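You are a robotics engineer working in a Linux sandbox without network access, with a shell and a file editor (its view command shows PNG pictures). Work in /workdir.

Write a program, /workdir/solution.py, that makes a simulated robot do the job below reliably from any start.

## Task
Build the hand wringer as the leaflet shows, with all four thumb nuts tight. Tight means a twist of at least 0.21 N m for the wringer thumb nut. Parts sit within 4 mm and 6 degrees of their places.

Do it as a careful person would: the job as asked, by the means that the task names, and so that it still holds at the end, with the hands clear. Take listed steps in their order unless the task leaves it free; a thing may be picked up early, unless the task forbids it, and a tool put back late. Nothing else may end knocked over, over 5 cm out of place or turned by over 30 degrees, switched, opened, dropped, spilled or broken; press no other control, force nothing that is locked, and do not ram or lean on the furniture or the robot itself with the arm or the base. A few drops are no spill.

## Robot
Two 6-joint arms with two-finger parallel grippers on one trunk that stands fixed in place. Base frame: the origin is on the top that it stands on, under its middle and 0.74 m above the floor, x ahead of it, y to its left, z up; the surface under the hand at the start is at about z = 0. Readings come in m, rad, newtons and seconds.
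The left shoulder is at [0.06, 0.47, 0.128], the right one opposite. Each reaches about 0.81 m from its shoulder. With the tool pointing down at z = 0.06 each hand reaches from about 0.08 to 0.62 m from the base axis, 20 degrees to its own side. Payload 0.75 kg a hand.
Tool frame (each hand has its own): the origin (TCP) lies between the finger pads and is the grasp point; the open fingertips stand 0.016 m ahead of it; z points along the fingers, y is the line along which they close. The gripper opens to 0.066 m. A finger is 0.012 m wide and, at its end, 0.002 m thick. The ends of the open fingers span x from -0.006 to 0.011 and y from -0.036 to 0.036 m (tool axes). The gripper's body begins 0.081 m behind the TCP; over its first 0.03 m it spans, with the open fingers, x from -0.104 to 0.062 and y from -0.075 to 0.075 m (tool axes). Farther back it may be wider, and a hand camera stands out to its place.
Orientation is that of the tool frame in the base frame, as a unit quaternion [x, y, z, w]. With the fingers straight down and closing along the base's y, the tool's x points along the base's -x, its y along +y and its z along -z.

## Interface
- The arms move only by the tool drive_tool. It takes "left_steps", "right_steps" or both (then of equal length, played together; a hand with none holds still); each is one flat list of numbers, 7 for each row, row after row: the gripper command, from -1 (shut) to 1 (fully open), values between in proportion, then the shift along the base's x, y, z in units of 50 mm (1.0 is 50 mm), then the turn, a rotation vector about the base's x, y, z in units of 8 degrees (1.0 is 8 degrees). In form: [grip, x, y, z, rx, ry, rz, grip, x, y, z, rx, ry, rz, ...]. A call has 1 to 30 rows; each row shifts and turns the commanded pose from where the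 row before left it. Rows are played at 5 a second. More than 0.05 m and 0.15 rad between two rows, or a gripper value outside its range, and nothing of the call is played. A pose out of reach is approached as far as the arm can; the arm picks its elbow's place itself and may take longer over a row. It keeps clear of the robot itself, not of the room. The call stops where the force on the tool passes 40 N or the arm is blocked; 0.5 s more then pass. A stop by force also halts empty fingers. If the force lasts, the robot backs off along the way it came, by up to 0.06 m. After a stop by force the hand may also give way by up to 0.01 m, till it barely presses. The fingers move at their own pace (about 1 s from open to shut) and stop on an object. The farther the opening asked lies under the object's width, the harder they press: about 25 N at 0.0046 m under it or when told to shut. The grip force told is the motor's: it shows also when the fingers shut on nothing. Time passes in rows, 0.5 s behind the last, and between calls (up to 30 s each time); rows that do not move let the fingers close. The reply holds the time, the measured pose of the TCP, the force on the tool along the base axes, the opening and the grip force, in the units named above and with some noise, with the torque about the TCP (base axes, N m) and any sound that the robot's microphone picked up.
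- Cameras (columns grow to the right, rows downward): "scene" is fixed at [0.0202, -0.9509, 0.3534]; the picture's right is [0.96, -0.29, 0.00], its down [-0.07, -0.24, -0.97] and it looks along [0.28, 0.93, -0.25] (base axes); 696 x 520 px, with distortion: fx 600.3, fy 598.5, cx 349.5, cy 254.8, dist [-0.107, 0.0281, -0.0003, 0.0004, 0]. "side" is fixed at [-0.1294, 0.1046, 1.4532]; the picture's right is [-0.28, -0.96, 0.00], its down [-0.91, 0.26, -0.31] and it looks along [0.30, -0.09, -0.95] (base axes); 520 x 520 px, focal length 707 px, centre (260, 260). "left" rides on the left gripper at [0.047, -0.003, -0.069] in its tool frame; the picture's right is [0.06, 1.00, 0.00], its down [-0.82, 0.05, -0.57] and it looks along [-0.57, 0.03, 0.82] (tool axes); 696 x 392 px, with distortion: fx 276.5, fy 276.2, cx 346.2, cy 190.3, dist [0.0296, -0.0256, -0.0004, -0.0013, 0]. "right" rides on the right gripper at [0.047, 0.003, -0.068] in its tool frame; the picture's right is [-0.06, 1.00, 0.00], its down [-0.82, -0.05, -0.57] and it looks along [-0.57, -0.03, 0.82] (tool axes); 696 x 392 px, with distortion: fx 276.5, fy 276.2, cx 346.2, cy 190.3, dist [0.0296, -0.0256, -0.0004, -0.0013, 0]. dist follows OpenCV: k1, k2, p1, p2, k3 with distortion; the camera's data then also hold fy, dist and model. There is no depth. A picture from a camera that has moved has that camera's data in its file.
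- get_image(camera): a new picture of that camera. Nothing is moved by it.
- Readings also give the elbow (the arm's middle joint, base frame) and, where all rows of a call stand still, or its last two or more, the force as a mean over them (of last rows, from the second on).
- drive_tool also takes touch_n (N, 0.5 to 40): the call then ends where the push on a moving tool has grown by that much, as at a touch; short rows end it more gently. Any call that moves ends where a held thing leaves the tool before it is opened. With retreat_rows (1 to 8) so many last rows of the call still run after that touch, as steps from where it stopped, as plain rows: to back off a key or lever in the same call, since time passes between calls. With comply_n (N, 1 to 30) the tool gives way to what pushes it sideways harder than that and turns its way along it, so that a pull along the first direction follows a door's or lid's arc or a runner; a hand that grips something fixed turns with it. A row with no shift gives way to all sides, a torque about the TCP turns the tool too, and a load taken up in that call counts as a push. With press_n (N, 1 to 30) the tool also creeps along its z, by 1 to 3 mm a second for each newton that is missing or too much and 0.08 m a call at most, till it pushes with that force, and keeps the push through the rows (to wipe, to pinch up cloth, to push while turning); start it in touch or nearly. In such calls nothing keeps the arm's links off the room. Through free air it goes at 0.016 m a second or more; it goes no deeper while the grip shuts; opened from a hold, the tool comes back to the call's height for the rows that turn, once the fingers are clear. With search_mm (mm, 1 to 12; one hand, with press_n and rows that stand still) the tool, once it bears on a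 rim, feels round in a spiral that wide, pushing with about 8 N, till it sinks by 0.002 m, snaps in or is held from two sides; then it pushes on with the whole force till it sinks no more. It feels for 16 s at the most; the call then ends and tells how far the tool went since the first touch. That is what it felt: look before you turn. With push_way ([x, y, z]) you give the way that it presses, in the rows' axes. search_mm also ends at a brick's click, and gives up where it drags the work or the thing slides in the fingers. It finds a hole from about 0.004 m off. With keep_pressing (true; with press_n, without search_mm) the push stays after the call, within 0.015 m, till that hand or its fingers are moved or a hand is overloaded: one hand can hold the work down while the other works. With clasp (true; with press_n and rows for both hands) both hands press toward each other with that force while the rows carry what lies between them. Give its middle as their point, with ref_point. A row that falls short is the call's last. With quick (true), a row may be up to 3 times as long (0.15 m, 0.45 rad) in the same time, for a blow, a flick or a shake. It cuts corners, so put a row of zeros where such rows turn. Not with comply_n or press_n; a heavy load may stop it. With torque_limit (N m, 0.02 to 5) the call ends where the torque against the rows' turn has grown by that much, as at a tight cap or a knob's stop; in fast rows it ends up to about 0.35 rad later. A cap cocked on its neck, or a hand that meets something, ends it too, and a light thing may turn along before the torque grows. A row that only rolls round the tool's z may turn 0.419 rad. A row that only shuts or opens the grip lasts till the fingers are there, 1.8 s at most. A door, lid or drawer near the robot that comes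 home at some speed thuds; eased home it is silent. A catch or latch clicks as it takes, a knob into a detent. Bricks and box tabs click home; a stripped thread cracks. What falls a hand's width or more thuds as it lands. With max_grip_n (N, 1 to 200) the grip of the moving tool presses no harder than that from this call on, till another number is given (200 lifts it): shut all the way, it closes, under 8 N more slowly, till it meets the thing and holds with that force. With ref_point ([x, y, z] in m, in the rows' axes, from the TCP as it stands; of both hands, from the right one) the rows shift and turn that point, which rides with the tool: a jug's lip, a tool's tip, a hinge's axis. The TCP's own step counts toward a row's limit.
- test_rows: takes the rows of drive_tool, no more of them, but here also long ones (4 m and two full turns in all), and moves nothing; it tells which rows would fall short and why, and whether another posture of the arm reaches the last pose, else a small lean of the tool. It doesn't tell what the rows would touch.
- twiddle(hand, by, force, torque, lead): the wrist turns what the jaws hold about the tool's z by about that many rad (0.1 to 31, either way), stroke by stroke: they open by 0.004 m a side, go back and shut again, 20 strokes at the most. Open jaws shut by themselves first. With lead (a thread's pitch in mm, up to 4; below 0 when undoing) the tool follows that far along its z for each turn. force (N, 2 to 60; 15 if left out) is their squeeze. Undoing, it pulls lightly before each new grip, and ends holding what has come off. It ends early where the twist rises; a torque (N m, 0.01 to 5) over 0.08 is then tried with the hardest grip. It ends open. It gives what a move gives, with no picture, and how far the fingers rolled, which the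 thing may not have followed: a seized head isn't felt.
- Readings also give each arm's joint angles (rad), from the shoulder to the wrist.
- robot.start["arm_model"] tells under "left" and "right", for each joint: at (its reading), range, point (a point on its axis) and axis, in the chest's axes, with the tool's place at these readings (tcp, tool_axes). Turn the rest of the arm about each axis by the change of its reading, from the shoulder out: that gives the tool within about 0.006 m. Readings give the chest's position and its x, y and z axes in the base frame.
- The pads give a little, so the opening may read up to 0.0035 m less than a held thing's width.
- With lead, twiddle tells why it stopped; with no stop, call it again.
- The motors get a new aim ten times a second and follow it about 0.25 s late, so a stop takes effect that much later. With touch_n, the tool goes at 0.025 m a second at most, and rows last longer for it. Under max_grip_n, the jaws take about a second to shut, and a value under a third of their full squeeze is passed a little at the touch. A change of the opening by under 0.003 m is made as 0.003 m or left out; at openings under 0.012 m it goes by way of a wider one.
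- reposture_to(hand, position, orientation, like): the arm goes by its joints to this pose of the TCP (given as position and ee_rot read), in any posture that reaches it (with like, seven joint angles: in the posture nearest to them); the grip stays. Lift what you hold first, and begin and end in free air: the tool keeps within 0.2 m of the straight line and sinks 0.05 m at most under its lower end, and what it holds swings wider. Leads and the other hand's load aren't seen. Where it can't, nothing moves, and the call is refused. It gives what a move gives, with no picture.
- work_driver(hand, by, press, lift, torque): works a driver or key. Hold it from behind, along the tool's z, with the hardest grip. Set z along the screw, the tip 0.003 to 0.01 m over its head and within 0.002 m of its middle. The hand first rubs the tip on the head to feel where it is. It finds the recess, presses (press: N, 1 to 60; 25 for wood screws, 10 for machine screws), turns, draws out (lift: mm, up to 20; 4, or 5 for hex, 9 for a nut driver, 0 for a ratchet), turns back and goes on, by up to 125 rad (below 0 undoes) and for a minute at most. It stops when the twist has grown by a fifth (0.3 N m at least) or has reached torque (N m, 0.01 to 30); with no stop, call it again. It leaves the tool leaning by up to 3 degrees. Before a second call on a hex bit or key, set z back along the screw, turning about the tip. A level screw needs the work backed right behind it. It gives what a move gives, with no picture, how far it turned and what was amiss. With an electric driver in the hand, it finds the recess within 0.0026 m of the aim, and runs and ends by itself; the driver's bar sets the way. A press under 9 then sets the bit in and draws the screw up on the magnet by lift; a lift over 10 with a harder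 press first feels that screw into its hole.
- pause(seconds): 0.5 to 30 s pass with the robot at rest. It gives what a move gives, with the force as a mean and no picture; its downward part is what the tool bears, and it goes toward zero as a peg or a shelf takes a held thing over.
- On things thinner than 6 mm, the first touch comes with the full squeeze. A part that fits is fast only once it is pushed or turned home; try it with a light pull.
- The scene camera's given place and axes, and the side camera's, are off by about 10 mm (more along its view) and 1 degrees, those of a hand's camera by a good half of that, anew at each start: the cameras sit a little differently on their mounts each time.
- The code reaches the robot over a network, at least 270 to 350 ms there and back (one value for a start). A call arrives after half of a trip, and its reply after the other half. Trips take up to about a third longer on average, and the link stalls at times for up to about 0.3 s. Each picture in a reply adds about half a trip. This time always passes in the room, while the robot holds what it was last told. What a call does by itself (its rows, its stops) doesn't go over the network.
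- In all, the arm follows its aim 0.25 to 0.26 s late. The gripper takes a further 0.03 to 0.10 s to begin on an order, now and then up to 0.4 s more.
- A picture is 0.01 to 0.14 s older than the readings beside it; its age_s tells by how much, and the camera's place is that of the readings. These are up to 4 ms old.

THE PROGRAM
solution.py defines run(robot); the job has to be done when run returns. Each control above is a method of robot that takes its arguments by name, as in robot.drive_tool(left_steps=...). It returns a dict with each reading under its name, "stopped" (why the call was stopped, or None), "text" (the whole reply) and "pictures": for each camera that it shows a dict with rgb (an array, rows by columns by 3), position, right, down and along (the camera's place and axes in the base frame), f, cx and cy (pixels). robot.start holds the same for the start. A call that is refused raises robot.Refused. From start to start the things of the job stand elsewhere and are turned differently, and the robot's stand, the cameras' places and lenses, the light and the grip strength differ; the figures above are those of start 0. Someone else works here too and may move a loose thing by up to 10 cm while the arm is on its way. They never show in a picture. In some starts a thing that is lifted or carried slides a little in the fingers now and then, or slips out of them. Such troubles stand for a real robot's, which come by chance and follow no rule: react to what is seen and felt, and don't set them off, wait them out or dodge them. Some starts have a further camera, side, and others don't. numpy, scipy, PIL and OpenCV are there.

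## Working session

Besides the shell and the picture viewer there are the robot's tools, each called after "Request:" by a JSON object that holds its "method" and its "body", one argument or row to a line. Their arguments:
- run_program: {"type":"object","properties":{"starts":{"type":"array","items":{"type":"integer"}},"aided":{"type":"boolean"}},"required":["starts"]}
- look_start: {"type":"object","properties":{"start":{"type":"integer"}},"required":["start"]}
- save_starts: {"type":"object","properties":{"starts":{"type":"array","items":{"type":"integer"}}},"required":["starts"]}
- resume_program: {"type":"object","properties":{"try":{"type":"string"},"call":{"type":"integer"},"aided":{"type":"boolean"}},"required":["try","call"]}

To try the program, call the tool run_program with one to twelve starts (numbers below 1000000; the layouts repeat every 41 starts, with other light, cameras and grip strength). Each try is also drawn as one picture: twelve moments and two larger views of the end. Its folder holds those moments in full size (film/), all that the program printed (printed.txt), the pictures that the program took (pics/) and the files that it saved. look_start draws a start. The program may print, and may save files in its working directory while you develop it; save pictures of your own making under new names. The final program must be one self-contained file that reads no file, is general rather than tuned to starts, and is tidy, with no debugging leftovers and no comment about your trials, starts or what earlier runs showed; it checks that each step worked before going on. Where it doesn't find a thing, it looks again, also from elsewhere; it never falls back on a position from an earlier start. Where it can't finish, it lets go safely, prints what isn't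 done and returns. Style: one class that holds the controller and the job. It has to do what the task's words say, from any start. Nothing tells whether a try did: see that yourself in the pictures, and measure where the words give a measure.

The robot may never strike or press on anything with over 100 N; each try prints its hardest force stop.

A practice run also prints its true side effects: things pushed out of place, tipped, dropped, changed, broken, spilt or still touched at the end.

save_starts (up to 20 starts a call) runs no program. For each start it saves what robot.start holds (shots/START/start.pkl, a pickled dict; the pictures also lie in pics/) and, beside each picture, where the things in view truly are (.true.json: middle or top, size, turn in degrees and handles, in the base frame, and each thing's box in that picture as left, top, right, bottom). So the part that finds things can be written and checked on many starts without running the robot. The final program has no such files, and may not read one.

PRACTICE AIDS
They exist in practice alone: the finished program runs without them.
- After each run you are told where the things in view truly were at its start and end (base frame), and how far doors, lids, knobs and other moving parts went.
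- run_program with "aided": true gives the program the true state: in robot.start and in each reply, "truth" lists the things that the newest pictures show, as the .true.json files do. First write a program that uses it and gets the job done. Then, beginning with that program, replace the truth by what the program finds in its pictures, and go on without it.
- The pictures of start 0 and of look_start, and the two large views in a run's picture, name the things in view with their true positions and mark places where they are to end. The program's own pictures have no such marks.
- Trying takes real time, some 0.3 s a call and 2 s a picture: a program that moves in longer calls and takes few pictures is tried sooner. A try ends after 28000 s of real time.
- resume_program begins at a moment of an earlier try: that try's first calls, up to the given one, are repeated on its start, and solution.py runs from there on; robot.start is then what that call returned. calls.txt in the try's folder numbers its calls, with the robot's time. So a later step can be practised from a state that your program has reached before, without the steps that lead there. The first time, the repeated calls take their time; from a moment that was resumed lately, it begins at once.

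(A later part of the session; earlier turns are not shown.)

```bash
cd /workdir && cat src/h_parts.py src/i_room.py src/j_plan.py
```

```text
# ---------------------------------------------------------------- the wringer and its parts (mm)
# The station's frame lies on the mat under the middle of the wringer's base: x to the rear, y along the rollers.

ROD_X, ROD_Y, ROD_TOP = 28.0, 98.4, 166.4
ROD_PLACES = [(x, y) for y in (ROD_Y, -ROD_Y) for x in (ROD_X, -ROD_X)]
PLATE_TOP, PEDESTAL_TOP = 14.6, 55.8
NUT_LOOSE, NUT_TIGHT, NUT_ABOVE_BAR = 162.0, 154.3, 163.0
CRADLE_SEAT, CRADLE_TOP = 36 * MM, 44 * MM
CRADLED = frame([(x, 0.29, CRADLE_SEAT + 5 * MM) for x in (-0.1, -0.18)])
PAD = np.array([3, 0, 9]) * MM
FULL_OPENING = 66 * MM


def bearing_block(y, bottom, top, lower_notch, upper_notch):
    return [(-40, -5.8, y - 10, y + 10, bottom, top), (5.8, 40, y - 10, y + 10, bottom, top),
            (-5.8, 5.8, y - 10, y + 10, bottom + lower_notch, top - upper_notch)]


def bores(places, levels, radius=4.6):
    return [((x, y, level), radius) for x, y in places for level in levels]


STATION = make_shape(
    [(-60, 60, -121.3, 121.3, 0, PLATE_TOP), (-63.8, -60, -50.2, 50.2, 5.5, PLATE_TOP),
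     (-47.3, -44.9, -59.8, 59.8, PLATE_TOP, 17.2), (44.9, 47.3, -59.8, 59.8, PLATE_TOP, 17.2),
     *bearing_block(ROD_Y, PLATE_TOP, PEDESTAL_TOP, 0, 5.6), *bearing_block(-ROD_Y, PLATE_TOP, PEDESTAL_TOP, 0, 5.6)],
    [((x, y, (PEDESTAL_TOP + 165) / 2), 2, 3.9, 165 - PEDESTAL_TOP) for x, y in ROD_PLACES],
    rings=bores(ROD_PLACES, [145.3], 3.9) + bores(ROD_PLACES, [ROD_TOP], 2.95), spacing=5)
MAT = make_shape([(-235, 100, -430, 430, -9, 0)], spacing=10)
FIXTURES = make_shape([(x - 17, x + 17, y - 7, y + 7, 0, 44) for x in (-180, -100) for y in (194, 386)],
                      [((-100, -200 - 55 * k, 4), 2, 4, 8) for k in range(4)], spacing=4)
LEAFLET = make_shape([(0, 5, -215, 215, 0, 310)], spacing=30)
LEAFLET_POSE = frame((0.105, 0, -MAT_TOP), turn(Y * np.radians(29.5)))
ROBOT_FEET = make_shape([], [((0, 0, 250), 2, 60, 500)] + [((60, y, z), 2, radius, length) for y in (470, -470)
                                                           for z, radius, length in ((70, 90, 140), (110, 112, 100))], spacing=30)
WALLS = make_shape([(0, 700, 660, 665, 0, 500), (0, 700, -665, -660, 0, 500), (700, 705, -660, 660, 0, 500)], spacing=50)
UNSEEN_CLUTTER = make_shape([(150, 700, -600, 600, 185, 195), (580, 590, -600, 600, 195, 330)], spacing=50)

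FINGER = [(-3, 11.5, 0, 4, 10, 16), (-6, 12.5, 0, 7.5, 3, 10), (-9, 14, 0, 12, -7, 3), (-14, 17, 1, 18, -20, -7),
          (-21, 22, 3, 23, -36, -20), (-27, 27, 4, 27, -79, -36)]
PALM = make_shape([(-23, 23, -76, 76, -102, -79), (23, 64, -14, 14, -102, -80), (40, 64, -14, 14, -80, -66),
                   (-104, -60, -22, 22, -135, -104), (-112, -23, -22, 22, -150, -114), (-35, 35, -35, 35, -220, -102)],
                  spacing=50)
PALM_CORNERS = [(64, 14, -66), (-104, 22, -104), (-112, 22, -114)]
FOREARM = make_shape([], [((0, 0, -140), 2, 40, 340)], spacing=50)


@cache
def fingers_at(width_mm):
    return make_shape([(x0, x1, *sorted((side * (y0 + width_mm / 2), side * (y1 + width_mm / 2))), z0, z1)
                       for x0, x1, y0, y1, z0, z1 in FINGER for side in (-1, 1)], spacing=50)


def spins(axis, count, flip=None):
    """Turns about an axis in equal steps; with flip, each also after a half turn about that second axis."""
    turns = [turn(axis * 2 * np.pi * k / count) for k in range(count)]
    return frame(axes=np.array(turns + ([] if flip is None else [each @ turn(flip * np.pi) for each in turns])))


def grasps_about(closing, approach, width, points, pitches, shallower=(0,), cost=0.0):
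    """Grasps across a width: pads on one of the points (or short of it), the approach pitched about the closing line."""
    found = []
    for point, pitch, short, side in product(np.array(points, float), pitches, shallower, (1, -1)):
        z = turn(closing * np.radians(pitch)) @ approach
        axes = np.c_[np.cross(side * closing, z), side * closing, z]
        found.append(Record(pose=frame((point - short * z) * MM - axes @ PAD, axes), width=width * MM,
                            cost=cost + 0.1 * short + np.linalg.norm(point - points[0]) / 40))
    return found


def distinct(rotations, symmetries):
    """Those rotations of a part that differ by more than one of its symmetries."""
    kept = []
    for each in rotations:
        if not kept or np.einsum('aij,bij->ab', np.array(kept), each @ symmetries[:, :3, :3]).max() < 2.97:
            kept.append(each)
    return np.array(kept)


def make_kind(name, shape, colour, symmetries, grasps, places, way_in, squeeze=200, rests=(Z,), leans=(), mass=0.03,
              mark=None, cradle=None, ledge=0, squash=0.0):
    """A kind of part. Its rests and leans are directions in it that may point up; its way in leads to its places.

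    Its ledge is how deep it goes in between the pedestals, and its squash the share by which the fingers flatten it."""
    def turned(ups, step):
        return distinct([yawed(yaw) @ (swing(up, Z) if up @ Z > -0.9 else turn(X * np.pi))
                         for up in ups for yaw in range(0, 360, step)], symmetries)

    return Record(name=name, shape=shape, colour=colour, symmetries=symmetries, grasps=grasps, squeeze=squeeze, mass=mass,
                  places=frame(np.array(places) * MM), way_in=np.array(way_in) * MM, rests=turned(rests, 30),
                  attitudes=turned(rests + leans, 15 if radius_of(shape) > 0.03 else 30), mark=mark, cradle=cradle,
                  rest_ups=np.concatenate([symmetries[:, :3, :3] @ up for up in rests]),
                  is_large=radius_of(shape) > 0.06, is_roller=cradle is not None, ledge=ledge * MM, squash=squash,
                  spin=unit(rotvec_of(symmetries[1])) if len(symmetries) > 4 else None)


def make_part(kind, pose):
    return Record(kind=kind, shape=kind.shape, pose=pose, is_fitted=False, is_tight=False, leeway=0)


def over_rods(bottom):
    return [(0, 0, ROD_TOP - bottom + 18), (0, 0, ROD_TOP - bottom + 6)]


NEAR_UPRIGHT = (0, 7.5, -7.5, 15, -15, 22.5, -22.5, 30, -30, 37.5, -37.5, 45, -45)
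ALL_ROUND = NEAR_UPRIGHT + tuple(range(60, 301, 15))
ROLLER = [((0, 0, 0), 1, 19.9, 138.6), ((0, 0, 0), 1, 9, 174)]
WHEEL = ((0, -132, 0), 1, 28.5, 12)
ROLLER_LEANS = tuple(unit(Z + slope * Y) for slope in (0.16, -0.16, 0.32, -0.32))
BLOCK_BORES = [(-ROD_X, 0), (ROD_X, 0)]

PAN = make_kind(
    'drip pan',
    make_shape([(-41.6, 41.6, -85.1, 85.1, -8.5, -7), (-41.6, -40.2, -85.1, 85.1, -7, 6.9), (40.2, 41.6, -85.1, 85.1, -7, 6.9),
                (-40.2, 40.2, -85.1, -83.7, -7, 6.9), (-40.2, 40.2, 83.7, 85.1, -7, 6.9)],
               [((x, 0, 6.9), 1, 1.6, 168) for x in (-40.9, 40.9)] + [((0, y, 6.9), 0, 1.6, 81) for y in (-84.4, 84.4)],
               spacing=4),
    'white', spins(Z, 2), grasps_about(X, -Z, 3, [(41, y, 4.5) for y in (0, 8, -8, 16, -16, 24, -24)], np.arange(-24, 25, 4)),
    [(-1.1, 0, PLATE_TOP + 8.5)], [(-105, 0, 58), (0, 0, 58), (0, 0, 51)], ledge=PEDESTAL_TOP - PLATE_TOP)
DRIVE_ROLLER = make_kind(
    'drive roller', make_shape([], ROLLER + [((0, -10, 0), 1, 5, 244), WHEEL], spacing=4),
    'cream and red', spins(Y, 24), grasps_about(X, -Z, 40, [(0, -26, -2)], NEAR_UPRIGHT),
    [(0, 0, 55.2)], [(0, 0, 132), (0, 0, 17)], leans=ROLLER_LEANS, ledge=7.5, cradle=CRADLED[0],
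    mark=(make_shape([], [WHEEL]), 'red'))
TALL_BLOCK = make_kind(
    'tall bearing block', make_shape(bearing_block(0, -20.3, 20.3, 5.5, 5.5), [], bores(BLOCK_BORES, (-20.3, 20.3))),
    'tan', spins(Z, 2, X),
    grasps_about(Y, -Z, 20, [(0, 0, 0), (14, 0, 0), (-14, 0, 0)], NEAR_UPRIGHT + (60, -60, 75, -75, 90), (4, 8, 12))
    + grasps_about(Y, -Z, 20, [(30, 0, 8), (-30, 0, 8)], (0, 15, -15, 30, -30, 45, -45, 60, -60), (0, 5), 0.9)
    + grasps_about(Z, -Y, 41, [(15, 0, 0), (-15, 0, 0)], NEAR_UPRIGHT + (60, -60, 75, -75, 90), (0, 4), 0.5),
    [(0, y, 76.3) for y in (ROD_Y, -ROD_Y)], over_rods(PEDESTAL_TOP), rests=(Z, X, Y))
PRESSURE_ROLLER = make_kind(
    'pressure roller', make_shape([], ROLLER + [((0, 0, 0), 1, 5, 224)], spacing=4),
    'cream', spins(Y, 24, Z), grasps_about(X, -Z, 40, [(0, 0, -2)], NEAR_UPRIGHT),
    [(0, 0, 96.3)], [(0, 0, 91), (0, 0, 17)], leans=ROLLER_LEANS, ledge=7.5, cradle=CRADLED[1])
SHORT_BLOCK = make_kind(
    'short bearing block', make_shape(bearing_block(0, -9.8, 9.8, 5.4, 0), [], bores(BLOCK_BORES, (-9.8, 9.8))),
    'brown', spins(Z, 2),
    grasps_about(Y, -Z, 20, [(0, 0, 0), (14, 0, 0), (-14, 0, 0)], ALL_ROUND, (1, 4, 7))
    + grasps_about(Y, -Z, 20, [(30, 0, 0), (-30, 0, 0)], (0, 15, -15, 30, -30, 45, -45, 60, -60), (1, 4), 0.9)
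    + grasps_about(Z, -Y, 20, [(15, 0, 0), (-15, 0, 0)], range(0, 360, 15), (1, 4), 0.5),
    [(0, y, 106.8) for y in (ROD_Y, -ROD_Y)], over_rods(96.8), rests=(Z, X, Y, -Z))
BUFFER = make_kind(
    'rubber buffer',
    make_shape([], [((0, 0, 0), 2, 8.9, 17.6), ((0, 0, 0), 2, 4.6, 19.6)], bores([(0, 0)], (-9.8, 9.8)), spacing=2),
    'red', spins(Z, 24, X), grasps_about(Y, -Z, 18, [(0, 0, 0)], NEAR_UPRIGHT + (60, -60, 75, -75, 90), (1, 3, 5)),
    [(x, y, 126.8) for x, y in ROD_PLACES], over_rods(116.8), squeeze=3.5, squash=0.055, rests=(Z, X), leans=(unit(X + 1.5 * Z),))
YOKE = make_kind(
    'yoke', make_shape([(-40, 40, 85.6, 111, -9.7, -0.3), (-40, 40, -111, -85.6, -9.7, -0.3),
                        (-14.8, 14.8, -85.6, 85.6, -9.2, 9.2)], [], bores(ROD_PLACES, (-9.7, -0.3)), spacing=4),
    'green', spins(Z, 2), grasps_about(X, -Z, 30, [(0, 0, 0), (0, 12, 0), (0, -12, 0)], NEAR_UPRIGHT, (1, 4)),
    [(0, 0, 146.8)], over_rods(136.8))
NUT = make_kind(
    'thumb nut', make_shape([], [((0, 0, 2), 2, 13.5, 11), ((0, 0, -5.5), 2, 8, 4)],
                            bores([(0, 0)], (-7.5, 7.5), 4.25), spacing=2),
    'brass', spins(Z, 24), grasps_about(Y, -Z, 27.5, [(0, 0, 2)], ALL_ROUND, (0, 2, 4))
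    + grasps_about(Y, -Z, 27.5, [(0, 0, 2)], (142.5, 150, -150, -142.5), (5.7, 7)),
    [(x, y, NUT_LOOSE) for x, y in ROD_PLACES], over_rods(NUT_LOOSE - 7.5), rests=(Z, X, -Z),
    leans=(unit(X + 2 * Z), unit(X + 0.8 * Z)))
HUB_RIM = make_shape([], [((0, 0, 0), 2, 0.1, 0.1)], rings=bores([(0, 0)], [7.5], 8), spacing=2)
NUT_OVERTURNED = frame(4 * MM * Z, turn(X * np.pi))
LEAFLET_ORDER = (PAN, DRIVE_ROLLER, TALL_BLOCK, PRESSURE_ROLLER, SHORT_BLOCK, BUFFER, YOKE, NUT)


# ---------------------------------------------------------------- keeping clear of things

AMPLE = 15 * MM


def probes_of(shape):
    if not hasattr(shape, 'probes'):
        shape.probes = surface_points(shape, min(max(1.3 * shape.spacing, 4 * MM), 16 * MM)).astype(np.float32)
    return shape.probes


def make_room(things, station, shunned=()):
    """What a hand must not touch: points on all the things, and the table with its mat; and tool poses better avoided."""
    points = [carry(each.pose, probes_of(each.shape)) for each in things]
    return Record(points=np.concatenate(points).astype(np.float32), from_base=inverse(station), shunned=shunned)


def hand_bodies(width, held=None):
    """The solids that ride on a tool, with their poses on it."""
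    fingers = fingers_at(int(round(width / MM)))
    return [Record(shape=fingers, pose=frame()), Record(shape=PALM, pose=frame())] + ([held] if held else [])


def placed_on(tool, bodies):
    return [Record(shape=body.shape, pose=tool @ body.pose) for body in bodies]


def arm_bodies(arm, joints):
    """The forearm, the hand and what it holds, where they are at these joint angles."""
    links = linkage(arm, true_joints(arm, joints, arm.errors))
    forearm = Record(shape=FOREARM, pose=frame(links.wrist, swing(Z, links.wrist - links.elbow)))
    return [forearm] + placed_on(links.tool, hand_bodies(arm.width, arm.held))


def height_over_ground(room, points):
    return np.minimum(points[..., 2], distance_to(MAT, carry(room.from_base, points)))


def clearance(room, bodies, tool):
    """The smallest gap, up to an ample one, between the room and the bodies at this pose of the tool."""
    least = AMPLE
    for body in bodies:
        pose, shape = tool @ body.pose, body.shape
        points = carry(inverse(pose).astype(np.float32), room.points)
        for axis in (2, 0, 1):
            points = points[abs(2 * points[:, axis] - shape.low[axis] - shape.high[axis])
                            < shape.high[axis] - shape.low[axis] + 2 * least]
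        if len(points):
            least = min(least, distance_to(shape, points).min())
        least = min(least, height_over_ground(room, carry(pose, shape.corners)).min())
    return least


def line_between(start, end, spacing):
    """Poses along a straight way, the start left out; a turn counts as its arc at 0.15 m."""
    step = step_between(start, end)
    count = max(1, int(np.ceil(max(np.linalg.norm(step[:3]), 0.15 * np.linalg.norm(step[3:])) / spacing)))
    return np.array([nudged(start, step * (k + 1) / count) for k in range(count)])


def joint_line(arm, start, end, spacing):
    """Joint angles along a straight way in joint space, the start left out, with about this spacing of the tool."""
    tools = linkage(arm, np.linspace(start, end, 9)).tool
    steps = step_between(tools[:-1], tools[1:])
    longest = max(np.linalg.norm(steps[:, :3], axis=1).max(), 0.25 * np.linalg.norm(steps[:, 3:], axis=1).max())
    return np.linspace(start, end, max(1, int(np.ceil(8 * longest / spacing))) + 1)[1:]


def find_route(room, arm, bodies, start, goal, margin):
    """Corners in joint space of a free way to the goal, lifting the hand as little as needed; None if there is none."""
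    ends = true_tool(arm, np.array([start, goal]))
    gaps = np.array([clearance(room, bodies, each) for each in ends])

    @cache
    def is_free(a, b):
        for tool in true_tool(arm, joint_line(arm, np.array(a), np.array(b), 14 * MM)):
            away = np.linalg.norm(ends[:, :3, 3] - tool[:3, 3], axis=1)
            if clearance(room, bodies, tool) < min(margin, *(gaps + 0.2 * np.maximum(away - 0.03, 0))) - 1.5 * MM:
                return False
        return True

    def lifted(joints, by):
        return np.clip(joints + by * np.array([0, -1, 0, 0, 1, 0]), arm.limits[:, 0] + 0.1, arm.limits[:, 1] - 0.1)

    def ways_out(joints, tool):
        straight = readings_for(arm, np.array([shifted(tool, 0.04 * Z), backed_off(tool, 0.05), shifted(tool, 0.09 * Z)]))[0]
        straight = [each for each in straight if abs(each - joints).max() < 0.8]
        return [joints, lifted(joints, 0.12), *straight, *(lifted(joints, by) for by in (0.25, 0.42, 0.6))]

    pairs = product(enumerate(ways_out(start, ends[0])), enumerate(ways_out(goal, ends[1])))
    detours = [(a[1], b[1]) for a, b in sorted(pairs, key=lambda pair: pair[0][0] + pair[1][0])]
    scatter = np.random.default_rng(0).normal(0, (0.15, 0.1, 0.15, 0.1, 0.1, 0.1), (40, 2, 6))
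    detours += [(lifted(start + a, 0.3), lifted(goal + b, 0.3)) for a, b in scatter]
    for first, second in detours:
        corners = [tuple(each) for each in (start, first, second, goal)]
        between = [each for each in corners[1:3] if each not in corners[::3]]
        if all(joints_for(arm, linkage(arm, each).tool)[1] > -0.05 for each in between):
            if all(corners[k] == corners[k + 1] or is_free(corners[k], corners[k + 1]) for k in (0, 2, 1)):
                return [np.array(b) for a, b in zip(corners, corners[1:]) if a != b]
    return None


# ---------------------------------------------------------------- choosing grasps and places to look from

PICK_BACK, PLACE_BACK, LIFT = 50 * MM, 30 * MM, 35 * MM
PICK_GAP, PLACE_GAP = 6 * MM, 3.5 * MM
NUT_OPENING, NUT_GRIP_DEPTH, STROKE_STEP = 35 * MM, 6.5, 0.135
RELAY_SPOTS = [(x, y, 0) for x in (-0.19, -0.15, -0.11) for y in np.arange(-0.3, 0.16, 0.03)]


def posture_costs(arm, room, tools, width, goal, leeway):
    """How awkward tool poses at a goal are, along with the way to them and back from them; infinite where out of reach."""
    costs = np.full(len(tools), np.inf)
    index = np.flatnonzero(tools[:, 2, 2] < -np.cos(np.radians(goal.lean)))
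    corners = [(x, width / MM / 2 + 4, 16) for x in (-3, 11.5)] + PALM_CORNERS
    corners = np.array([(x, side * y, z) for x, y, z in corners for side in (-1, 1)]) * MM
    corners = corners @ tools[index, :3, :3].swapaxes(1, 2) + tools[index, None, :3, 3]
    index, least = index[height_over_ground(room, corners).min(1) > 1 * MM - leeway], -15 * leeway
    joints, spare = readings_for(arm, tools[index])
    index, joints, spare = index[spare > least], joints[spare > least], spare[spare > least]
    tools = tools[index]
    for each in [backed_off(tools, goal.back)] + [shifted(tools, offset) for offset in goal.way]:
        other, other_spare = readings_for(arm, each)
        spare = np.where(abs(other - joints).max(-1, initial=0) < 1.5, np.minimum(spare, other_spare), -1)
    looking_down = -tools[:, 2, :3] @ arm.mount[:3, 2]
    costs[index] = np.where(spare > least, 2.5 * (1 + tools[:, 2, 2]) + 1.0 * (1 - looking_down)
                            + 3.0 * goal.needs_top_view * ramp(looking_down, 0.55, 0.4)
                            + 14 * np.maximum(0.3 - spare, 0) ** 2 + 0.02 * joints[:, 5] ** 2, np.inf)
    for each in room.shunned:
        is_near = np.linalg.norm(tools[:, :3, 3] - each[:3, 3], axis=1) < 0.03
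        costs[index] += 0.8 * is_near * ramp(np.einsum('nij,ij->n', tools[:, :3, :3], each[:3, :3]), 2.6, 2.95)
    return costs


def crowding(room, tool, width, way, back, leeway):
    """How tight it gets for the hand at a pose, on its way there and on its way back; infinite where it would touch."""
    corners = [tool] + [shifted(tool, offset) for offset in way[::-1]]
    path = [tool[None], line_between(tool, backed_off(tool, back), 16 * MM)]
    path, cost = np.concatenate(path + [line_between(a, b, 28 * MM) for a, b in zip(corners, corners[1:])]), 0
    for body, weight, enough in zip(hand_bodies(width), (1.2, 3.0), (5 * MM, 11 * MM)):
        least = enough
        for each in path:
            least = min(least, clearance(room, [body], each))
            if least < 1.2 * MM - leeway:
                return np.inf
        cost += weight * (1 - least / enough) ** 2
    return cost


def cheapest(estimates, cost_of, tries):
    """The least cost and its index, where no cost is under its estimate; options with good estimates are tried first."""
    best = (np.inf, 0)
    for index in np.argsort(estimates)[:tries]:
        if estimates[index] + 0.1 >= best[0]:
            break
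        best = min(best, (cost_of(index), index))
    return best


def make_goal(poses, way, costs=0.0, lean=61, is_source=False, is_final=False, needs_top_view=False):
    """Poses that a part may be taken from or put in, with the way to them and how far the tool may lean there."""
    return Record(poses=poses, way=way, costs=costs, lean=lean, is_final=is_final, needs_top_view=needs_top_view, approaches={},
                  back=PICK_BACK if is_source else PLACE_BACK, gap=PICK_GAP if is_source else PLACE_GAP)


def make_approach(arm, room, goal, grasps, leeway=0):
    """The ways to bring the hand to a goal: estimates by grasp and pose, and the best free one for a grasp.

    The leeway (m) is taken off the usual margins."""
    tools = goal.poses @ np.array([each.pose for each in grasps])[:, None]
    narrowest = min(each.width for each in grasps) + 2 * goal.gap
    costs = posture_costs(arm, room, tools.reshape(-1, 4, 4), narrowest, goal, leeway)
    costs = costs.reshape(tools.shape[:2]) + goal.costs

    @cache
    def best_with(g):
        width = grasps[g].width + 2 * goal.gap
        return cheapest(costs[g], lambda k: costs[g, k] + crowding(room, tools[g, k], width, goal.way, goal.back, leeway), 16)

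    return Record(costs=costs, best_with=best_with)


def approach_to(arm, room, goal, kind, leeway=0):
    if arm.hand not in goal.approaches:
        goal.approaches[arm.hand] = make_approach(arm, room, goal, kind.grasps, leeway)
    return goal.approaches[arm.hand]


def ways_to_pick(arm, room, part):
    source = make_goal(part.pose @ part.kind.symmetries, [LIFT * Z], lean=61 + 3 * part.leeway / MM, is_source=True)
    return approach_to(arm, room, source, part.kind, part.leeway)


def plan_transfer(arm, room, part, goal):
    """The best grasp for one hand to take a part to a goal; its cost is infinite if there is none."""
    kind = part.kind
    pick, place = ways_to_pick(arm, room, part), approach_to(arm, room, goal, kind)
    own = np.array([each.cost for each in kind.grasps])

    def cost_of(g):
        picking = pick.best_with(g)[0]
        return picking if picking == np.inf else own[g] + picking + place.best_with(g)[0]

    cost, g = cheapest(own + pick.costs.min(1) + place.costs.min(1), cost_of, 120)
    grasp = kind.symmetries[pick.best_with(g)[1]] @ kind.grasps[g].pose if cost < np.inf else None
    return Record(cost=cost, arm=arm, part=part, grasp=grasp, width=kind.grasps[g].width)


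def picking_cost(arm, room, part):
    pick = ways_to_pick(arm, room, part)
    return cheapest(pick.costs.min(1), lambda g: pick.best_with(g)[0], 120)[0]


def is_under(things, station, part):
    """Whether a part would meet one of some things if it were lifted straight up."""
    room = make_room(things, station)
    return min(clearance(room, [part], frame(height * Z)) for height in np.arange(14, 50, 6) * MM) < 3 * MM


def way_up(arm, room, tool, is_covered):
    """Poses that lift a laden hand off the ground; where something hangs over its part, by way of the freest side."""
    def merit(way):
        gaps = [clearance(room, hand_bodies(arm.width, arm.held), each)
                for a, b in zip(way, way[1:]) for each in line_between(a, b, 5 * MM)]
        return readings_for(arm, way)[1].min() > 0, min(gaps) + np.mean(gaps) / 5

    sides = [30 * MM * yawed(yaw) @ X for yaw in range(0, 360, 30)]
    ways = [shifted(tool, np.array([5 * MM * Z, side + 5 * MM * Z, side + LIFT * Z])) for side in sides]
    return max(ways, key=merit) if is_covered else [shifted(tool, LIFT * Z)]


def onward_costs(arm, room, kind, variants, onward):
    """What it costs one hand to take a part on to a goal, for each of some poses that are given in all their symmetries."""
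    place = approach_to(arm, room, onward, kind)
    placing = place.costs.min(1) + [each.cost for each in kind.grasps]
    useful = [g for g in np.argsort(placing)[:150] if placing[g] < np.inf]
    if onward.is_final:
        useful = list(islice((g for g in useful if place.best_with(g)[0] < np.inf), 40))
        placing[useful] = [place.best_with(g)[0] + kind.grasps[g].cost for g in useful]
    if not useful:
        return np.full(len(variants), np.inf)
    grasps, source = [kind.grasps[g] for g in useful], make_goal(variants.reshape(-1, 4, 4), [LIFT * Z], is_source=True)
    estimates = (make_approach(arm, room, source, grasps).costs + placing[useful, None]).reshape(len(grasps), *variants.shape[:2])

    def cost_of(p, index):
        g, s = divmod(index, variants.shape[1])
        width = grasps[g].width + 2 * PICK_GAP
        return estimates[g, p, s] + crowding(room, variants[p, s] @ grasps[g].pose, width, source.way, PICK_BACK, 0)

    return np.array([cheapest(estimates[:, p].ravel(), partial(cost_of, p), 6)[0] for p in range(len(variants))])


def relay_goal(arms, room, kind, station, onward):
    """Poses on the mat from which one of the hands can take a part on to a goal, with what that will cost."""
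    spots = carry(station, RELAY_SPOTS)
    low = room.points[room.points[:, 2] < 0.12, :2]
    free = np.array([np.linalg.norm(low - spot[:2], axis=1).min() for spot in spots]) - radius_of(kind.shape)
    appeal, chosen = np.minimum(free, 0.04) - 0.08 * abs(spots[:, 1]), []
    for _ in range(5):
        chosen.append(np.argmax(np.where(free > 8 * MM, appeal, -9)))
        appeal -= 0.03 * np.exp(-np.sum((spots - spots[chosen[-1]]) ** 2, axis=1) / 0.06 ** 2)
    poses = np.array([grounded(station, kind.shape, frame(spots[k], axes)) for k in chosen for axes in kind.rests])
    variants = poses[:, None] @ kind.symmetries
    costs = np.min([onward_costs(arm, room, kind, variants, onward) for arm in arms], axis=0)
    costs += np.repeat(np.where(free[chosen] > 8 * MM, 10 * np.maximum(0.04 - free[chosen], 0), np.inf), len(kind.rests))
    is_useful = costs < np.inf
    return make_goal(variants[is_useful].reshape(-1, 4, 4), [25 * MM * Z], np.repeat(costs[is_useful], len(kind.symmetries)))


LOOKING_AXES = np.array([turn(np.radians(tilt) * yawed(azimuth) @ X) @ yawed(roll) @ np.diag([-1.0, 1, -1])
                         for tilt in (0, 15, 30, 45, 58) for azimuth in range(0, 360 if tilt else 1, 22)
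                         for roll in range(0, 360, 30)])


def viewpoints(arm, points, distance, direction):
    """Joint angles from which the hand's camera sees the points past the fingers, the best along the direction first."""
    rays = LOOKING_AXES @ unit(30 * MM * Z - arm.mount[:3, 3])
    middle = (points.min(0) + points.max(0)) / 2
    tools = frame(middle - distance * rays - LOOKING_AXES @ arm.mount[:3, 3], LOOKING_AXES)
    joints, spare = readings_for(arm, tools)
    on_tool = (points - tools[:, None, :3, 3]) @ LOOKING_AXES
    hidden = 1 - falls_on(arm.window.usable, project(arm.window, on_tool.reshape(-1, 3))).reshape(len(tools), -1).mean(1)
    costs = (12 * np.sum((rays - unit(direction)) ** 2, axis=1) + 5 * hidden + 12 * np.maximum(0.3 - spare, 0) ** 2
             + 0.3 * np.linalg.norm(joints - arm.joints, axis=1))
    return [joints[k] for k in np.argsort(costs) if spare[k] > 0]


def blur_of(view, shape, pose, covers, focus, belief):
    """How unsure (m) a fit in this view leaves the level position of a shape at a focus."""
    edges = visible_edges(view, shape, pose, covers)
    slopes = edge_slopes(view, edges, pose, focus)
    return np.sqrt(np.trace(np.linalg.inv(slopes.T * edges.weights * 0.1 @ slopes + belief)[:2, :2]))


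def sighting_poses(arm, tool, station, things, focus):
    """Poses near that of a laden tool, first those from which the camera sees most of the station near a focus."""
    view, scored = Record(**{**vars(arm.window), 'pose': arm.mount}), []
    mask_fingers(view, frame(), arm.width)
    for x, y, z in product((-0.015, 0, 0.015, 0.03), (-0.05, -0.025, 0, 0.025, 0.05), (0, 0.02)):
        offset = x * unit(tool[:3, 0] * (1, 1, 0)) + y * unit(tool[:3, 1] * (1, 1, 0)) + z * Z
        view.pose = shifted(tool, offset) @ arm.mount
        covers = [*placed_on(shifted(tool, offset), [arm.held]), *things]
        scored.append((blur_of(view, STATION, station, covers, focus, firmness(2, 0.6)) + 0.004 * np.linalg.norm(offset),
                       tuple(offset)))
    return [shifted(tool, np.array(offset)) for _, offset in sorted(scored)]


def turning_stroke(arm, room, nut, leans=(0, 12, -12, 24, -24, 36, -36, 48, -48)):
    """Tool poses that go clockwise round a tight nut's axis, as far as the arm and the yoke's bar allow."""
    best, (fingers, palm) = (-np.inf, []), hand_bodies(NUT_OPENING)
    for lean in np.radians(leans):
        axes = turn(Y * lean) @ np.diag([-1.0, 1, -1])
        depth = (NUT_GRIP_DEPTH - 5.2 * abs(np.sin(lean))) / np.cos(lean)
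        grasp = frame((2 * Z - axes @ (4, 0, 16 - depth)) * MM, axes)
        tools = nut @ frame(axes=spun(2, -STROKE_STEP * np.arange(80))) @ grasp
        joints, spare = readings_for(arm, tools)
        spare, run = np.minimum(spare, readings_for(arm, shifted(tools, LIFT * Z))[1] + 0.1), []
        for index, tool in enumerate(tools):
            if (spare[index] < 0.12 or clearance(room, [palm], tool) < 10 * MM
                    or clearance(room, [fingers], shifted(tool, 3 * MM * Z)) < 3 * MM):
                run = []
                continue
            run = run[-27:] + [index] if run and abs(joints[index] - joints[index - 1]).max() < 0.4 else [index]
            merit = np.log(len(run)) - 0.6 * abs(lean) + min(spare[run].min(), 0.3)
            best = max(best, (merit, tools[run]), key=lambda each: each[0])
    return best[1]


def patch_around(centre, half):
    return np.array([np.add(centre, (x, y, 0)) for x, y in product(np.linspace(-half, half, 5), repeat=2)])
```

```bash
cd /workdir && cat src/k_find.py
```

```text
# ---------------------------------------------------------------- finding things in pictures

SURE, DOUBTFUL = 0.64, 0.5


def tints_of(rgb):
    """Redness, yellowness and lightness, as logarithms."""
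    red, green, blue = np.moveaxis(np.log(rgb + 6), -1, 0)
    return np.stack([red - green, green - blue, green], -1)


def mat_tints(views, station):
    """The mat's tints in some views; its hue is taken where it is neither overexposed nor hidden by the green base."""
    grid = carry(station, [(x, y, 0) for x in np.arange(-0.22, 0.09, 0.01) for y in np.arange(-0.4, 0.4, 0.01)])
    seen = [(view, project(view, grid)) for view in views]
    colours = np.concatenate([sample(view.rgb, pixels[falls_on(view.usable, pixels)]) for view, pixels in seen])
    red, yellow, light = tints_of(colours).T
    is_plain = (red > -0.15) & (colours.max(1) <= max(240, np.percentile(colours[red > -0.15].max(1), 10)))
    return np.array([np.percentile(red[is_plain], 35), np.percentile(yellow[is_plain], 65), np.median(light)])


def likeness_of(view, colour):
    """How much each pixel looks like one of the parts' colours, judged against the mat as this camera shows it."""
    if not hasattr(view, 'colours'):
        red, yellow, light = np.moveaxis(tints_of(view.rgb) - view.arm.mat.astype(np.float32), -1, 0)
        scarlet, brass = ramp(red - 0.3 * yellow, 0.3, 0.5), ramp(yellow - red, 0.16, 0.34)
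        shade = cv2.blur(np.dstack([light * view.usable, view.usable]), (int(view.focal[0] * 0.4),) * 2)
        bright = ramp(light - shade[..., 0] / (shade[..., 1] + 1e-3), 0.03, 0.25)
        brown = ramp(red - 0.6 * yellow, 0.05, 0.11) * (1 - scarlet)
        glaring = ramp(view.rgb[..., 0], 222, 238) * ramp(red, -0.04, 0)
        view.colours = {'red': scarlet, 'brown': brown, 'green': ramp(-red, 0.15, 0.3),
                        'brass': np.maximum(brass, ramp(view.rgb[..., 1], 238, 250)) * ramp(red, -0.3, -0.15),
                        'tan': np.maximum(ramp(red, 0.04, 0.11), glaring) * (1 - scarlet) * (1 - brass) * (1 - 0.8 * brown),
                        'cream': bright * ramp(-red, -0.09, -0.04) * ramp(red, -0.2, -0.13),
                        'white': ramp(-yellow, 0.02, 0.08) * ramp(light, -0.9, -0.3)}
        view.colours['cream and red'] = np.maximum(view.colours['cream'], scarlet)
    return view.colours[colour] * view.usable


def search_station(view, pose, reach):
    likeness = likeness_of(view, 'green')
    for slide, yaws in ((reach, (-10, -5, 0, 5, 10)), (0.02, (-2, 0, 2))):
        pose, score = max((match_shape(view, STATION, frame(pose[:3, 3], yawed(yaw) @ pose[:3, :3]), likeness, slide)
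                           for yaw in yaws), key=lambda each: each[1])
    return pose, score


def fit_station(view, pose, covers=()):
    """The best of several fits, since the base's many parallel edges can catch a single one."""
    belief, scatter = firmness(20, 4), np.random.default_rng(0).normal(0, [4 * MM] * 3 + [0.02] * 3, (6, 6))
    best = max((fit_pose(view, STATION, pose, belief, covers, reach) for reach in (5, 16)), key=lambda fit: fit.support)
    for step in scatter:
        best = max(best, fit_pose(view, STATION, nudged(best.pose, step), belief, covers, 8), key=lambda fit: fit.support)
    return best


def fit_standing(view, shape, pose, covers):
    """The fit of a shape that has slid about on the mat, from many starts round a pose and round the best match of colour."""
    slides = np.arange(-6, 7) * 4 * MM
    steps = [np.r_[x, y, 0, 0, 0, np.radians(yaw)] for x, y, yaw in product(slides, slides, np.arange(-9, 10, 1.5))]
    starts = [start for rough in (pose, search_station(view, pose, 0.1)[0])
              for start in likeliest(view, shape, np.array([nudged(rough, step) for step in steps]), rough, covers, 3)]
    return max((fit_pose(view, shape, start, firmness((6, 6, 1.5), (0.25, 0.25, 2)), covers, 8) for start in starts),
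               key=lambda fit: fit.support)


def gaps_under(station, shape, pose):
    """How high a shape's probes are over the table, the mat (not its very edge) or a cradle that they are not down beside."""
    x, y, z = carry(inverse(station) @ pose, probes_of(shape)).T
    floor = np.where(np.min([x - MAT.low[0], MAT.high[0] - x, MAT.high[1] - abs(y)], axis=0) > 3.5 * MM, 0, -MAT_TOP)
    for (middle_x, middle_y), end in product(CRADLED[:, :2, 3], (-0.096, 0.096)):
        is_abreast = abs(y - middle_y - end) < 0.003
        aside, height = (abs(x[is_abreast].mean() - middle_x), z[is_abreast].mean()) if is_abreast.any() else (1, 0)
        if aside < 0.018 and height > CRADLE_SEAT - 2 * MM:
            floor[is_abreast] = CRADLE_SEAT if aside < 8 * MM else CRADLE_TOP
    return z - floor


def grounded(station, shape, pose):
    """The pose raised or lowered till the shape rests on something."""
    return shifted(pose, -Z * gaps_under(station, shape, pose).min())


def on_both_ends(station, shape, pose):
    """The pose of a roller tilted till each of its halves rests on something."""
    along = probes_of(shape)[:, 1]
    for _ in range(2):
        gaps = gaps_under(station, shape, pose)
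        rise, run = np.subtract(*(min(zip(gaps[half], along[half])) for half in (along > 0.05, along < -0.05)))
        pose = frame(pose[:3, 3], turn(np.cross(Z, pose[:3, 1]) * rise / run) @ pose[:3, :3])
    return grounded(station, shape, pose)


def covers_of(view, things, pose, radius):
    """Those things that may hide something of this size at this pose."""
    def spread(centre, size):
        return np.degrees(np.arcsin(min(1, size / np.linalg.norm(centre - eye))))

    eye, found = view.pose[:3, 3], []
    for each in things:
        centre, size = carry(each.pose, (each.shape.low + each.shape.high) / 2), radius_of(each.shape)
        if angle_between(centre - eye, pose[:3, 3] - eye) < spread(centre, size) + spread(pose[:3, 3], radius):
            found.append(each)
    return found


def is_overturned(view, kind, pose):
    """Whether a near view shows the rim of a nut's hub on the face that is taken for the plain one."""
    eye = carry(inverse(pose), view.pose[:3, 3])
    return (kind is NUT and np.linalg.norm(eye) < 0.17 and angle_between(eye, Z) < 55
            and fit_pose(view, HUB_RIM, pose, firmness((1, 1, 2), 1), reach=3.5).support > 0.48)


def rated(view, kind, fit):
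    """The fit with a rating of how well edges and colour bear it out."""
    def likeness_within(shape, colour):
        inner = (silhouette(view, shape, fit.pose) > 0) & view.usable
        outer = (cv2.dilate(inner.view(np.uint8), np.ones((7, 7))) > inner) & view.usable
        return [likeness_of(view, colour)[area].sum() / max(area.sum(), 20) for area in (inner, outer)]

    within, around = likeness_within(kind.shape, kind.colour)
    marked = min(within, likeness_within(*kind.mark)[0]) if kind.mark else within
    fit.rating = (fit.support + 0.15 * (within - around)) * min(1, 2.5 * marked) * min(1, 0.45 + fit.share)
    return fit


def fit_mounted(view, kind, poses, covers):
    """The best fit of a part on the wringer near one of some poses; None if edges and colour do not bear it out."""
    fit = max((rated(view, kind, fit_pose(view, kind.shape, pose, firmness((2, 2, 1.5), 1), covers, 5)) for pose in poses),
              key=lambda each: each.rating)
    is_seen = fit.share > 0.08 and fit.support > (0.33 if kind.is_large else 0.46)
    return fit if is_seen and fit.rating > (0.2 if kind is PAN else 0.38) else None


def fit_lying(view, kind, station, pose, covers, reach=6):
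    """Fits a part that lies on the ground; it counts as at rest there unless a slight slant fits clearly better."""
    for width in (reach, 3.5):
        fit = fit_pose(view, kind.shape, pose, firmness((15, 15, 1.5), (12, 12, 20)), covers, width,
                       grounded(station, kind.shape, pose))
        pose = fit.pose
    ups = kind.rest_ups @ pose[:3, :3].T
    resting = (on_both_ends(station, kind.shape, pose) if kind.is_roller else
               grounded(station, kind.shape, frame(pose[:3, 3], swing(ups[ups[:, 2].argmax()], Z) @ pose[:3, :3])))
    if gap_between(pose, resting)[1] < 10:
        steady = fit_pose(view, kind.shape, resting, firmness((15, 15, 1), (0.15, 0.15, 20)), covers, 5)
        fit = steady if steady.support > fit.support - 0.06 else fit
    return rated(view, kind, fit)


def search_part(view, kind, station, spot, reach, things):
    """The best fit of a kind of part within reach of a spot, however it lies.

    Beside the mat, where the wood has the colour of some parts, the edges alone get a second go."""
    def matches(picture, poses, slide, trust):
        likeness = trust * likeness_of(picture, kind.colour)
        found = [match_shape(picture, kind.shape, grounded(station, kind.shape, pose), likeness, slide) for pose in poses]
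        return [pose for pose, _ in sorted(found, key=lambda each: -each[1])]

    radius, rough, fits = radius_of(kind.shape), view, []
    while radius * rough.focal[0] > 45 * np.linalg.norm(spot - view.pose[:3, 3]):
        rough = halved(rough)
    covers, place = covers_of(view, things, frame(spot), radius + reach), carry(inverse(station), spot)
    is_well_on_mat = np.all((place > MAT.low + radius)[:2] & (place < MAT.high - radius)[:2])
    cradled = [pose @ flip for pose in station @ CRADLED for flip in spins(Z, 2)
               if kind.is_roller and np.linalg.norm(pose[:2, 3] - spot[:2]) < reach + 0.02
               and all(gap_between(pose, each.pose)[0] > 0.015 for each in things)]
    for trust in (1, 0):
        starts = matches(rough, frame(spot * (1, 1, 0), kind.attitudes), reach, trust)[:8 if kind.is_roller else 4]
        for pose in starts + matches(rough, cradled, 0.02, trust):
            pose = matches(view, [frame(pose[:3, 3], yawed(yaw) @ pose[:3, :3]) for yaw in (-5, 0, 5)], 0.008, trust)[0]
            fits.append(fit_lying(view, kind, station, pose, covers))
        best = max(fits, key=lambda fit: fit.rating)
        if best.rating > SURE or is_well_on_mat:
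            break
    return best


def rating_in_all(views, kind, station, pose, things):
    """The mean rating of a pose over the views that show the most of it, from nearest by."""
    def shown(view):
        return visible_edges(view, kind.shape, pose).share ** 2 / np.linalg.norm(view.pose[:3, 3] - pose[:3, 3])

    views = sorted(views, key=shown)[-3:]
    fits = [fit_lying(view, kind, station, pose, covers_of(view, things, pose, radius_of(kind.shape)), 4) for view in views]
    weights = [(shown(view) * fit.share) ** 2 + 1e-9 for view, fit in zip(views, fits)]
    return np.average([fit.rating for fit in fits], weights=weights)


def hunting_ground(view, kind, station, things, near):
    """Where a view shows the table, free of known things, and how much each spot there hints at a kind of part."""
    small = halved(view)
    ground = point_at_height(small, np.dstack(np.indices(small.usable.shape)[::-1]), 0.02)
    x, y, _ = np.moveaxis(carry(inverse(station), ground), -1, 0)
    distance = np.linalg.norm(ground - view.pose[:3, 3], axis=-1)
    free = small.usable & (x > -0.36) & (x < 0.25) & (abs(y) < 0.58) & (distance < 0.42)
    for each in things:
        free &= cv2.dilate(silhouette(small, each.shape, each.pose), np.ones((5, 5))) == 0
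    field = cv2.pyrDown(edge_field(view)) * free[..., None]
    layers = np.dstack([field, np.linalg.norm(field, axis=-1), likeness_of(small, kind.colour) * free])
    size = int(min(radius_of(kind.shape), 0.07) * small.focal[0] / view.pose[2, 3]) | 1
    layers = cv2.blur(cv2.blur(layers, (size, size)), (size, size))
    varied = np.maximum(layers[..., 2] - 0.85 * np.linalg.norm(layers[..., :2], axis=-1), 0)
    favour = 1 - distance + (0 if near is None else 2 * np.exp(-np.sum((ground - near)[..., :2] ** 2, axis=-1) / 0.05 ** 2))
    favour *= 1 + (x > MAT.low[0] + 0.02) * (x < MAT.high[0] - 0.02) * (abs(y) < MAT.high[1] - 0.02)
    return Record(view=view, ground=ground, hints=layers[..., 3] * np.sqrt(varied) * favour * free)


def hunt(views, kind, station, things, count, near=None):
    """Fits of up to so many parts of a kind that the views show besides the known things."""
    grounds, fits = [hunting_ground(view, kind, station, things, near) for view in views], []
    radius = radius_of(kind.shape)
    for attempt in range(2 * count + len(views) + 2):
        best = max(grounds, key=lambda each: each.hints.max())
        if best.hints.max() < 0.04 or sum(fit.rating > SURE for fit in fits) >= count:
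            break
        spot = best.ground.reshape(-1, 3)[best.hints.argmax()]
        if attempt < 2 and near is not None and np.linalg.norm(spot - near) < radius:
            fit = search_part(best.view, kind, station, near, 0.02, things)
        else:
            fit = search_part(best.view, kind, station, spot, 0.7 * radius + 0.005, things)
        for each in grounds:
            each.hints[np.linalg.norm(each.ground - spot, axis=-1) < 0.7 * min(radius, 0.06)] *= 0 if each is best else 0.6
        if fit.rating > DOUBTFUL:
            fit.rating = rating_in_all(views, kind, station, fit.pose, things)
        if fit.rating > DOUBTFUL:
            rivals = [each for each in fits if overlap(kind.shape, fit.pose, each.pose)]
            if all(fit.rating > each.rating for each in rivals):
                fits = [each for each in fits if all(each is not rival for rival in rivals)] + [fit]
            for each in grounds if fit.rating > SURE else [best]:
                each.hints *= cv2.dilate(silhouette(halved(each.view), kind.shape, fit.pose), np.ones((5, 5))) == 0
    return sorted(fits, key=lambda fit: -fit.rating)[:count]


def overlap(shape, pose, other):
    return np.mean(distance_to(shape, carry(inverse(other) @ pose, probes_of(shape))) < 1 * MM) > 0.1


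def aligned(kind, pose, reference):
    """Of the poses that look the same, the one nearest to a reference."""
    variants = pose @ kind.symmetries
    pose = variants[np.einsum('nij,ij->n', variants[:, :3, :3], reference[:3, :3]).argmax()]
    if kind.spin is None:
        return pose
    return frame(pose[:3, 3], swing(reference[:3, :3] @ kind.spin, pose[:3, :3] @ kind.spin) @ reference[:3, :3])


def flattening(view, point, share):
    """A view that shows what lies at a point flattened by a share between the fingers, which close across the picture."""
    scale = 1 - share * np.array([1, -0.15])
    centre = view.centre + (1 - scale) * (project(view, point) - view.centre)
    return Record(**{**vars(view), 'focal': view.focal * scale, 'centre': centre})


def fit_held(view, kind, tool, held, covers):
    """Fits a part in the fingers. The farther it would have slid or swung on the pads, the better it has to fit."""
    radius, pads, believed = radius_of(kind.shape), carry(tool, PAD), tool @ held
    view = flattening(view, believed[:3, 3], kind.squash)
    swings = np.linspace(-0.45, 0.45, 2 * int(max(0.45 * radius / (2 * MM), 4)) + 1)
    steps = np.arange(-5, 6) * 2 * MM
    slides = np.array(list(product([0] if kind.ledge else steps, [0], steps))) @ tool[:3, :3].T
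    swung = np.array([frame(pads, turn(tool[:3, 1] * angle)) @ shifted(believed, -pads) for angle in swings])
    starts = likeliest(view, kind.shape, shifted(swung[:, None], slides).reshape(-1, 4, 4), believed, covers, 3)
    near, wide = (firmness((0.1 if kind.ledge else slide, 0.7, slide),
                           np.array([1.5, swung, 1.5]) * min(1, 0.04 / radius), tool[:3, :3])
                  for slide, swung in ((0.5, 1.5), (2.5, 6)))
    fits = [fit_pose(view, kind.shape, believed, near, covers, 5)]
    fits += [fit_pose(view, kind.shape, start, wide, covers, 8) for start in (believed, *starts)]

    def merit(fit):
        slid, swung = gap_between(believed, fit.pose)
        return fit.support - 0.05 * (fit is not fits[0]) - 6 * slid - 0.002 * swung

    return max(fits, key=merit)
```

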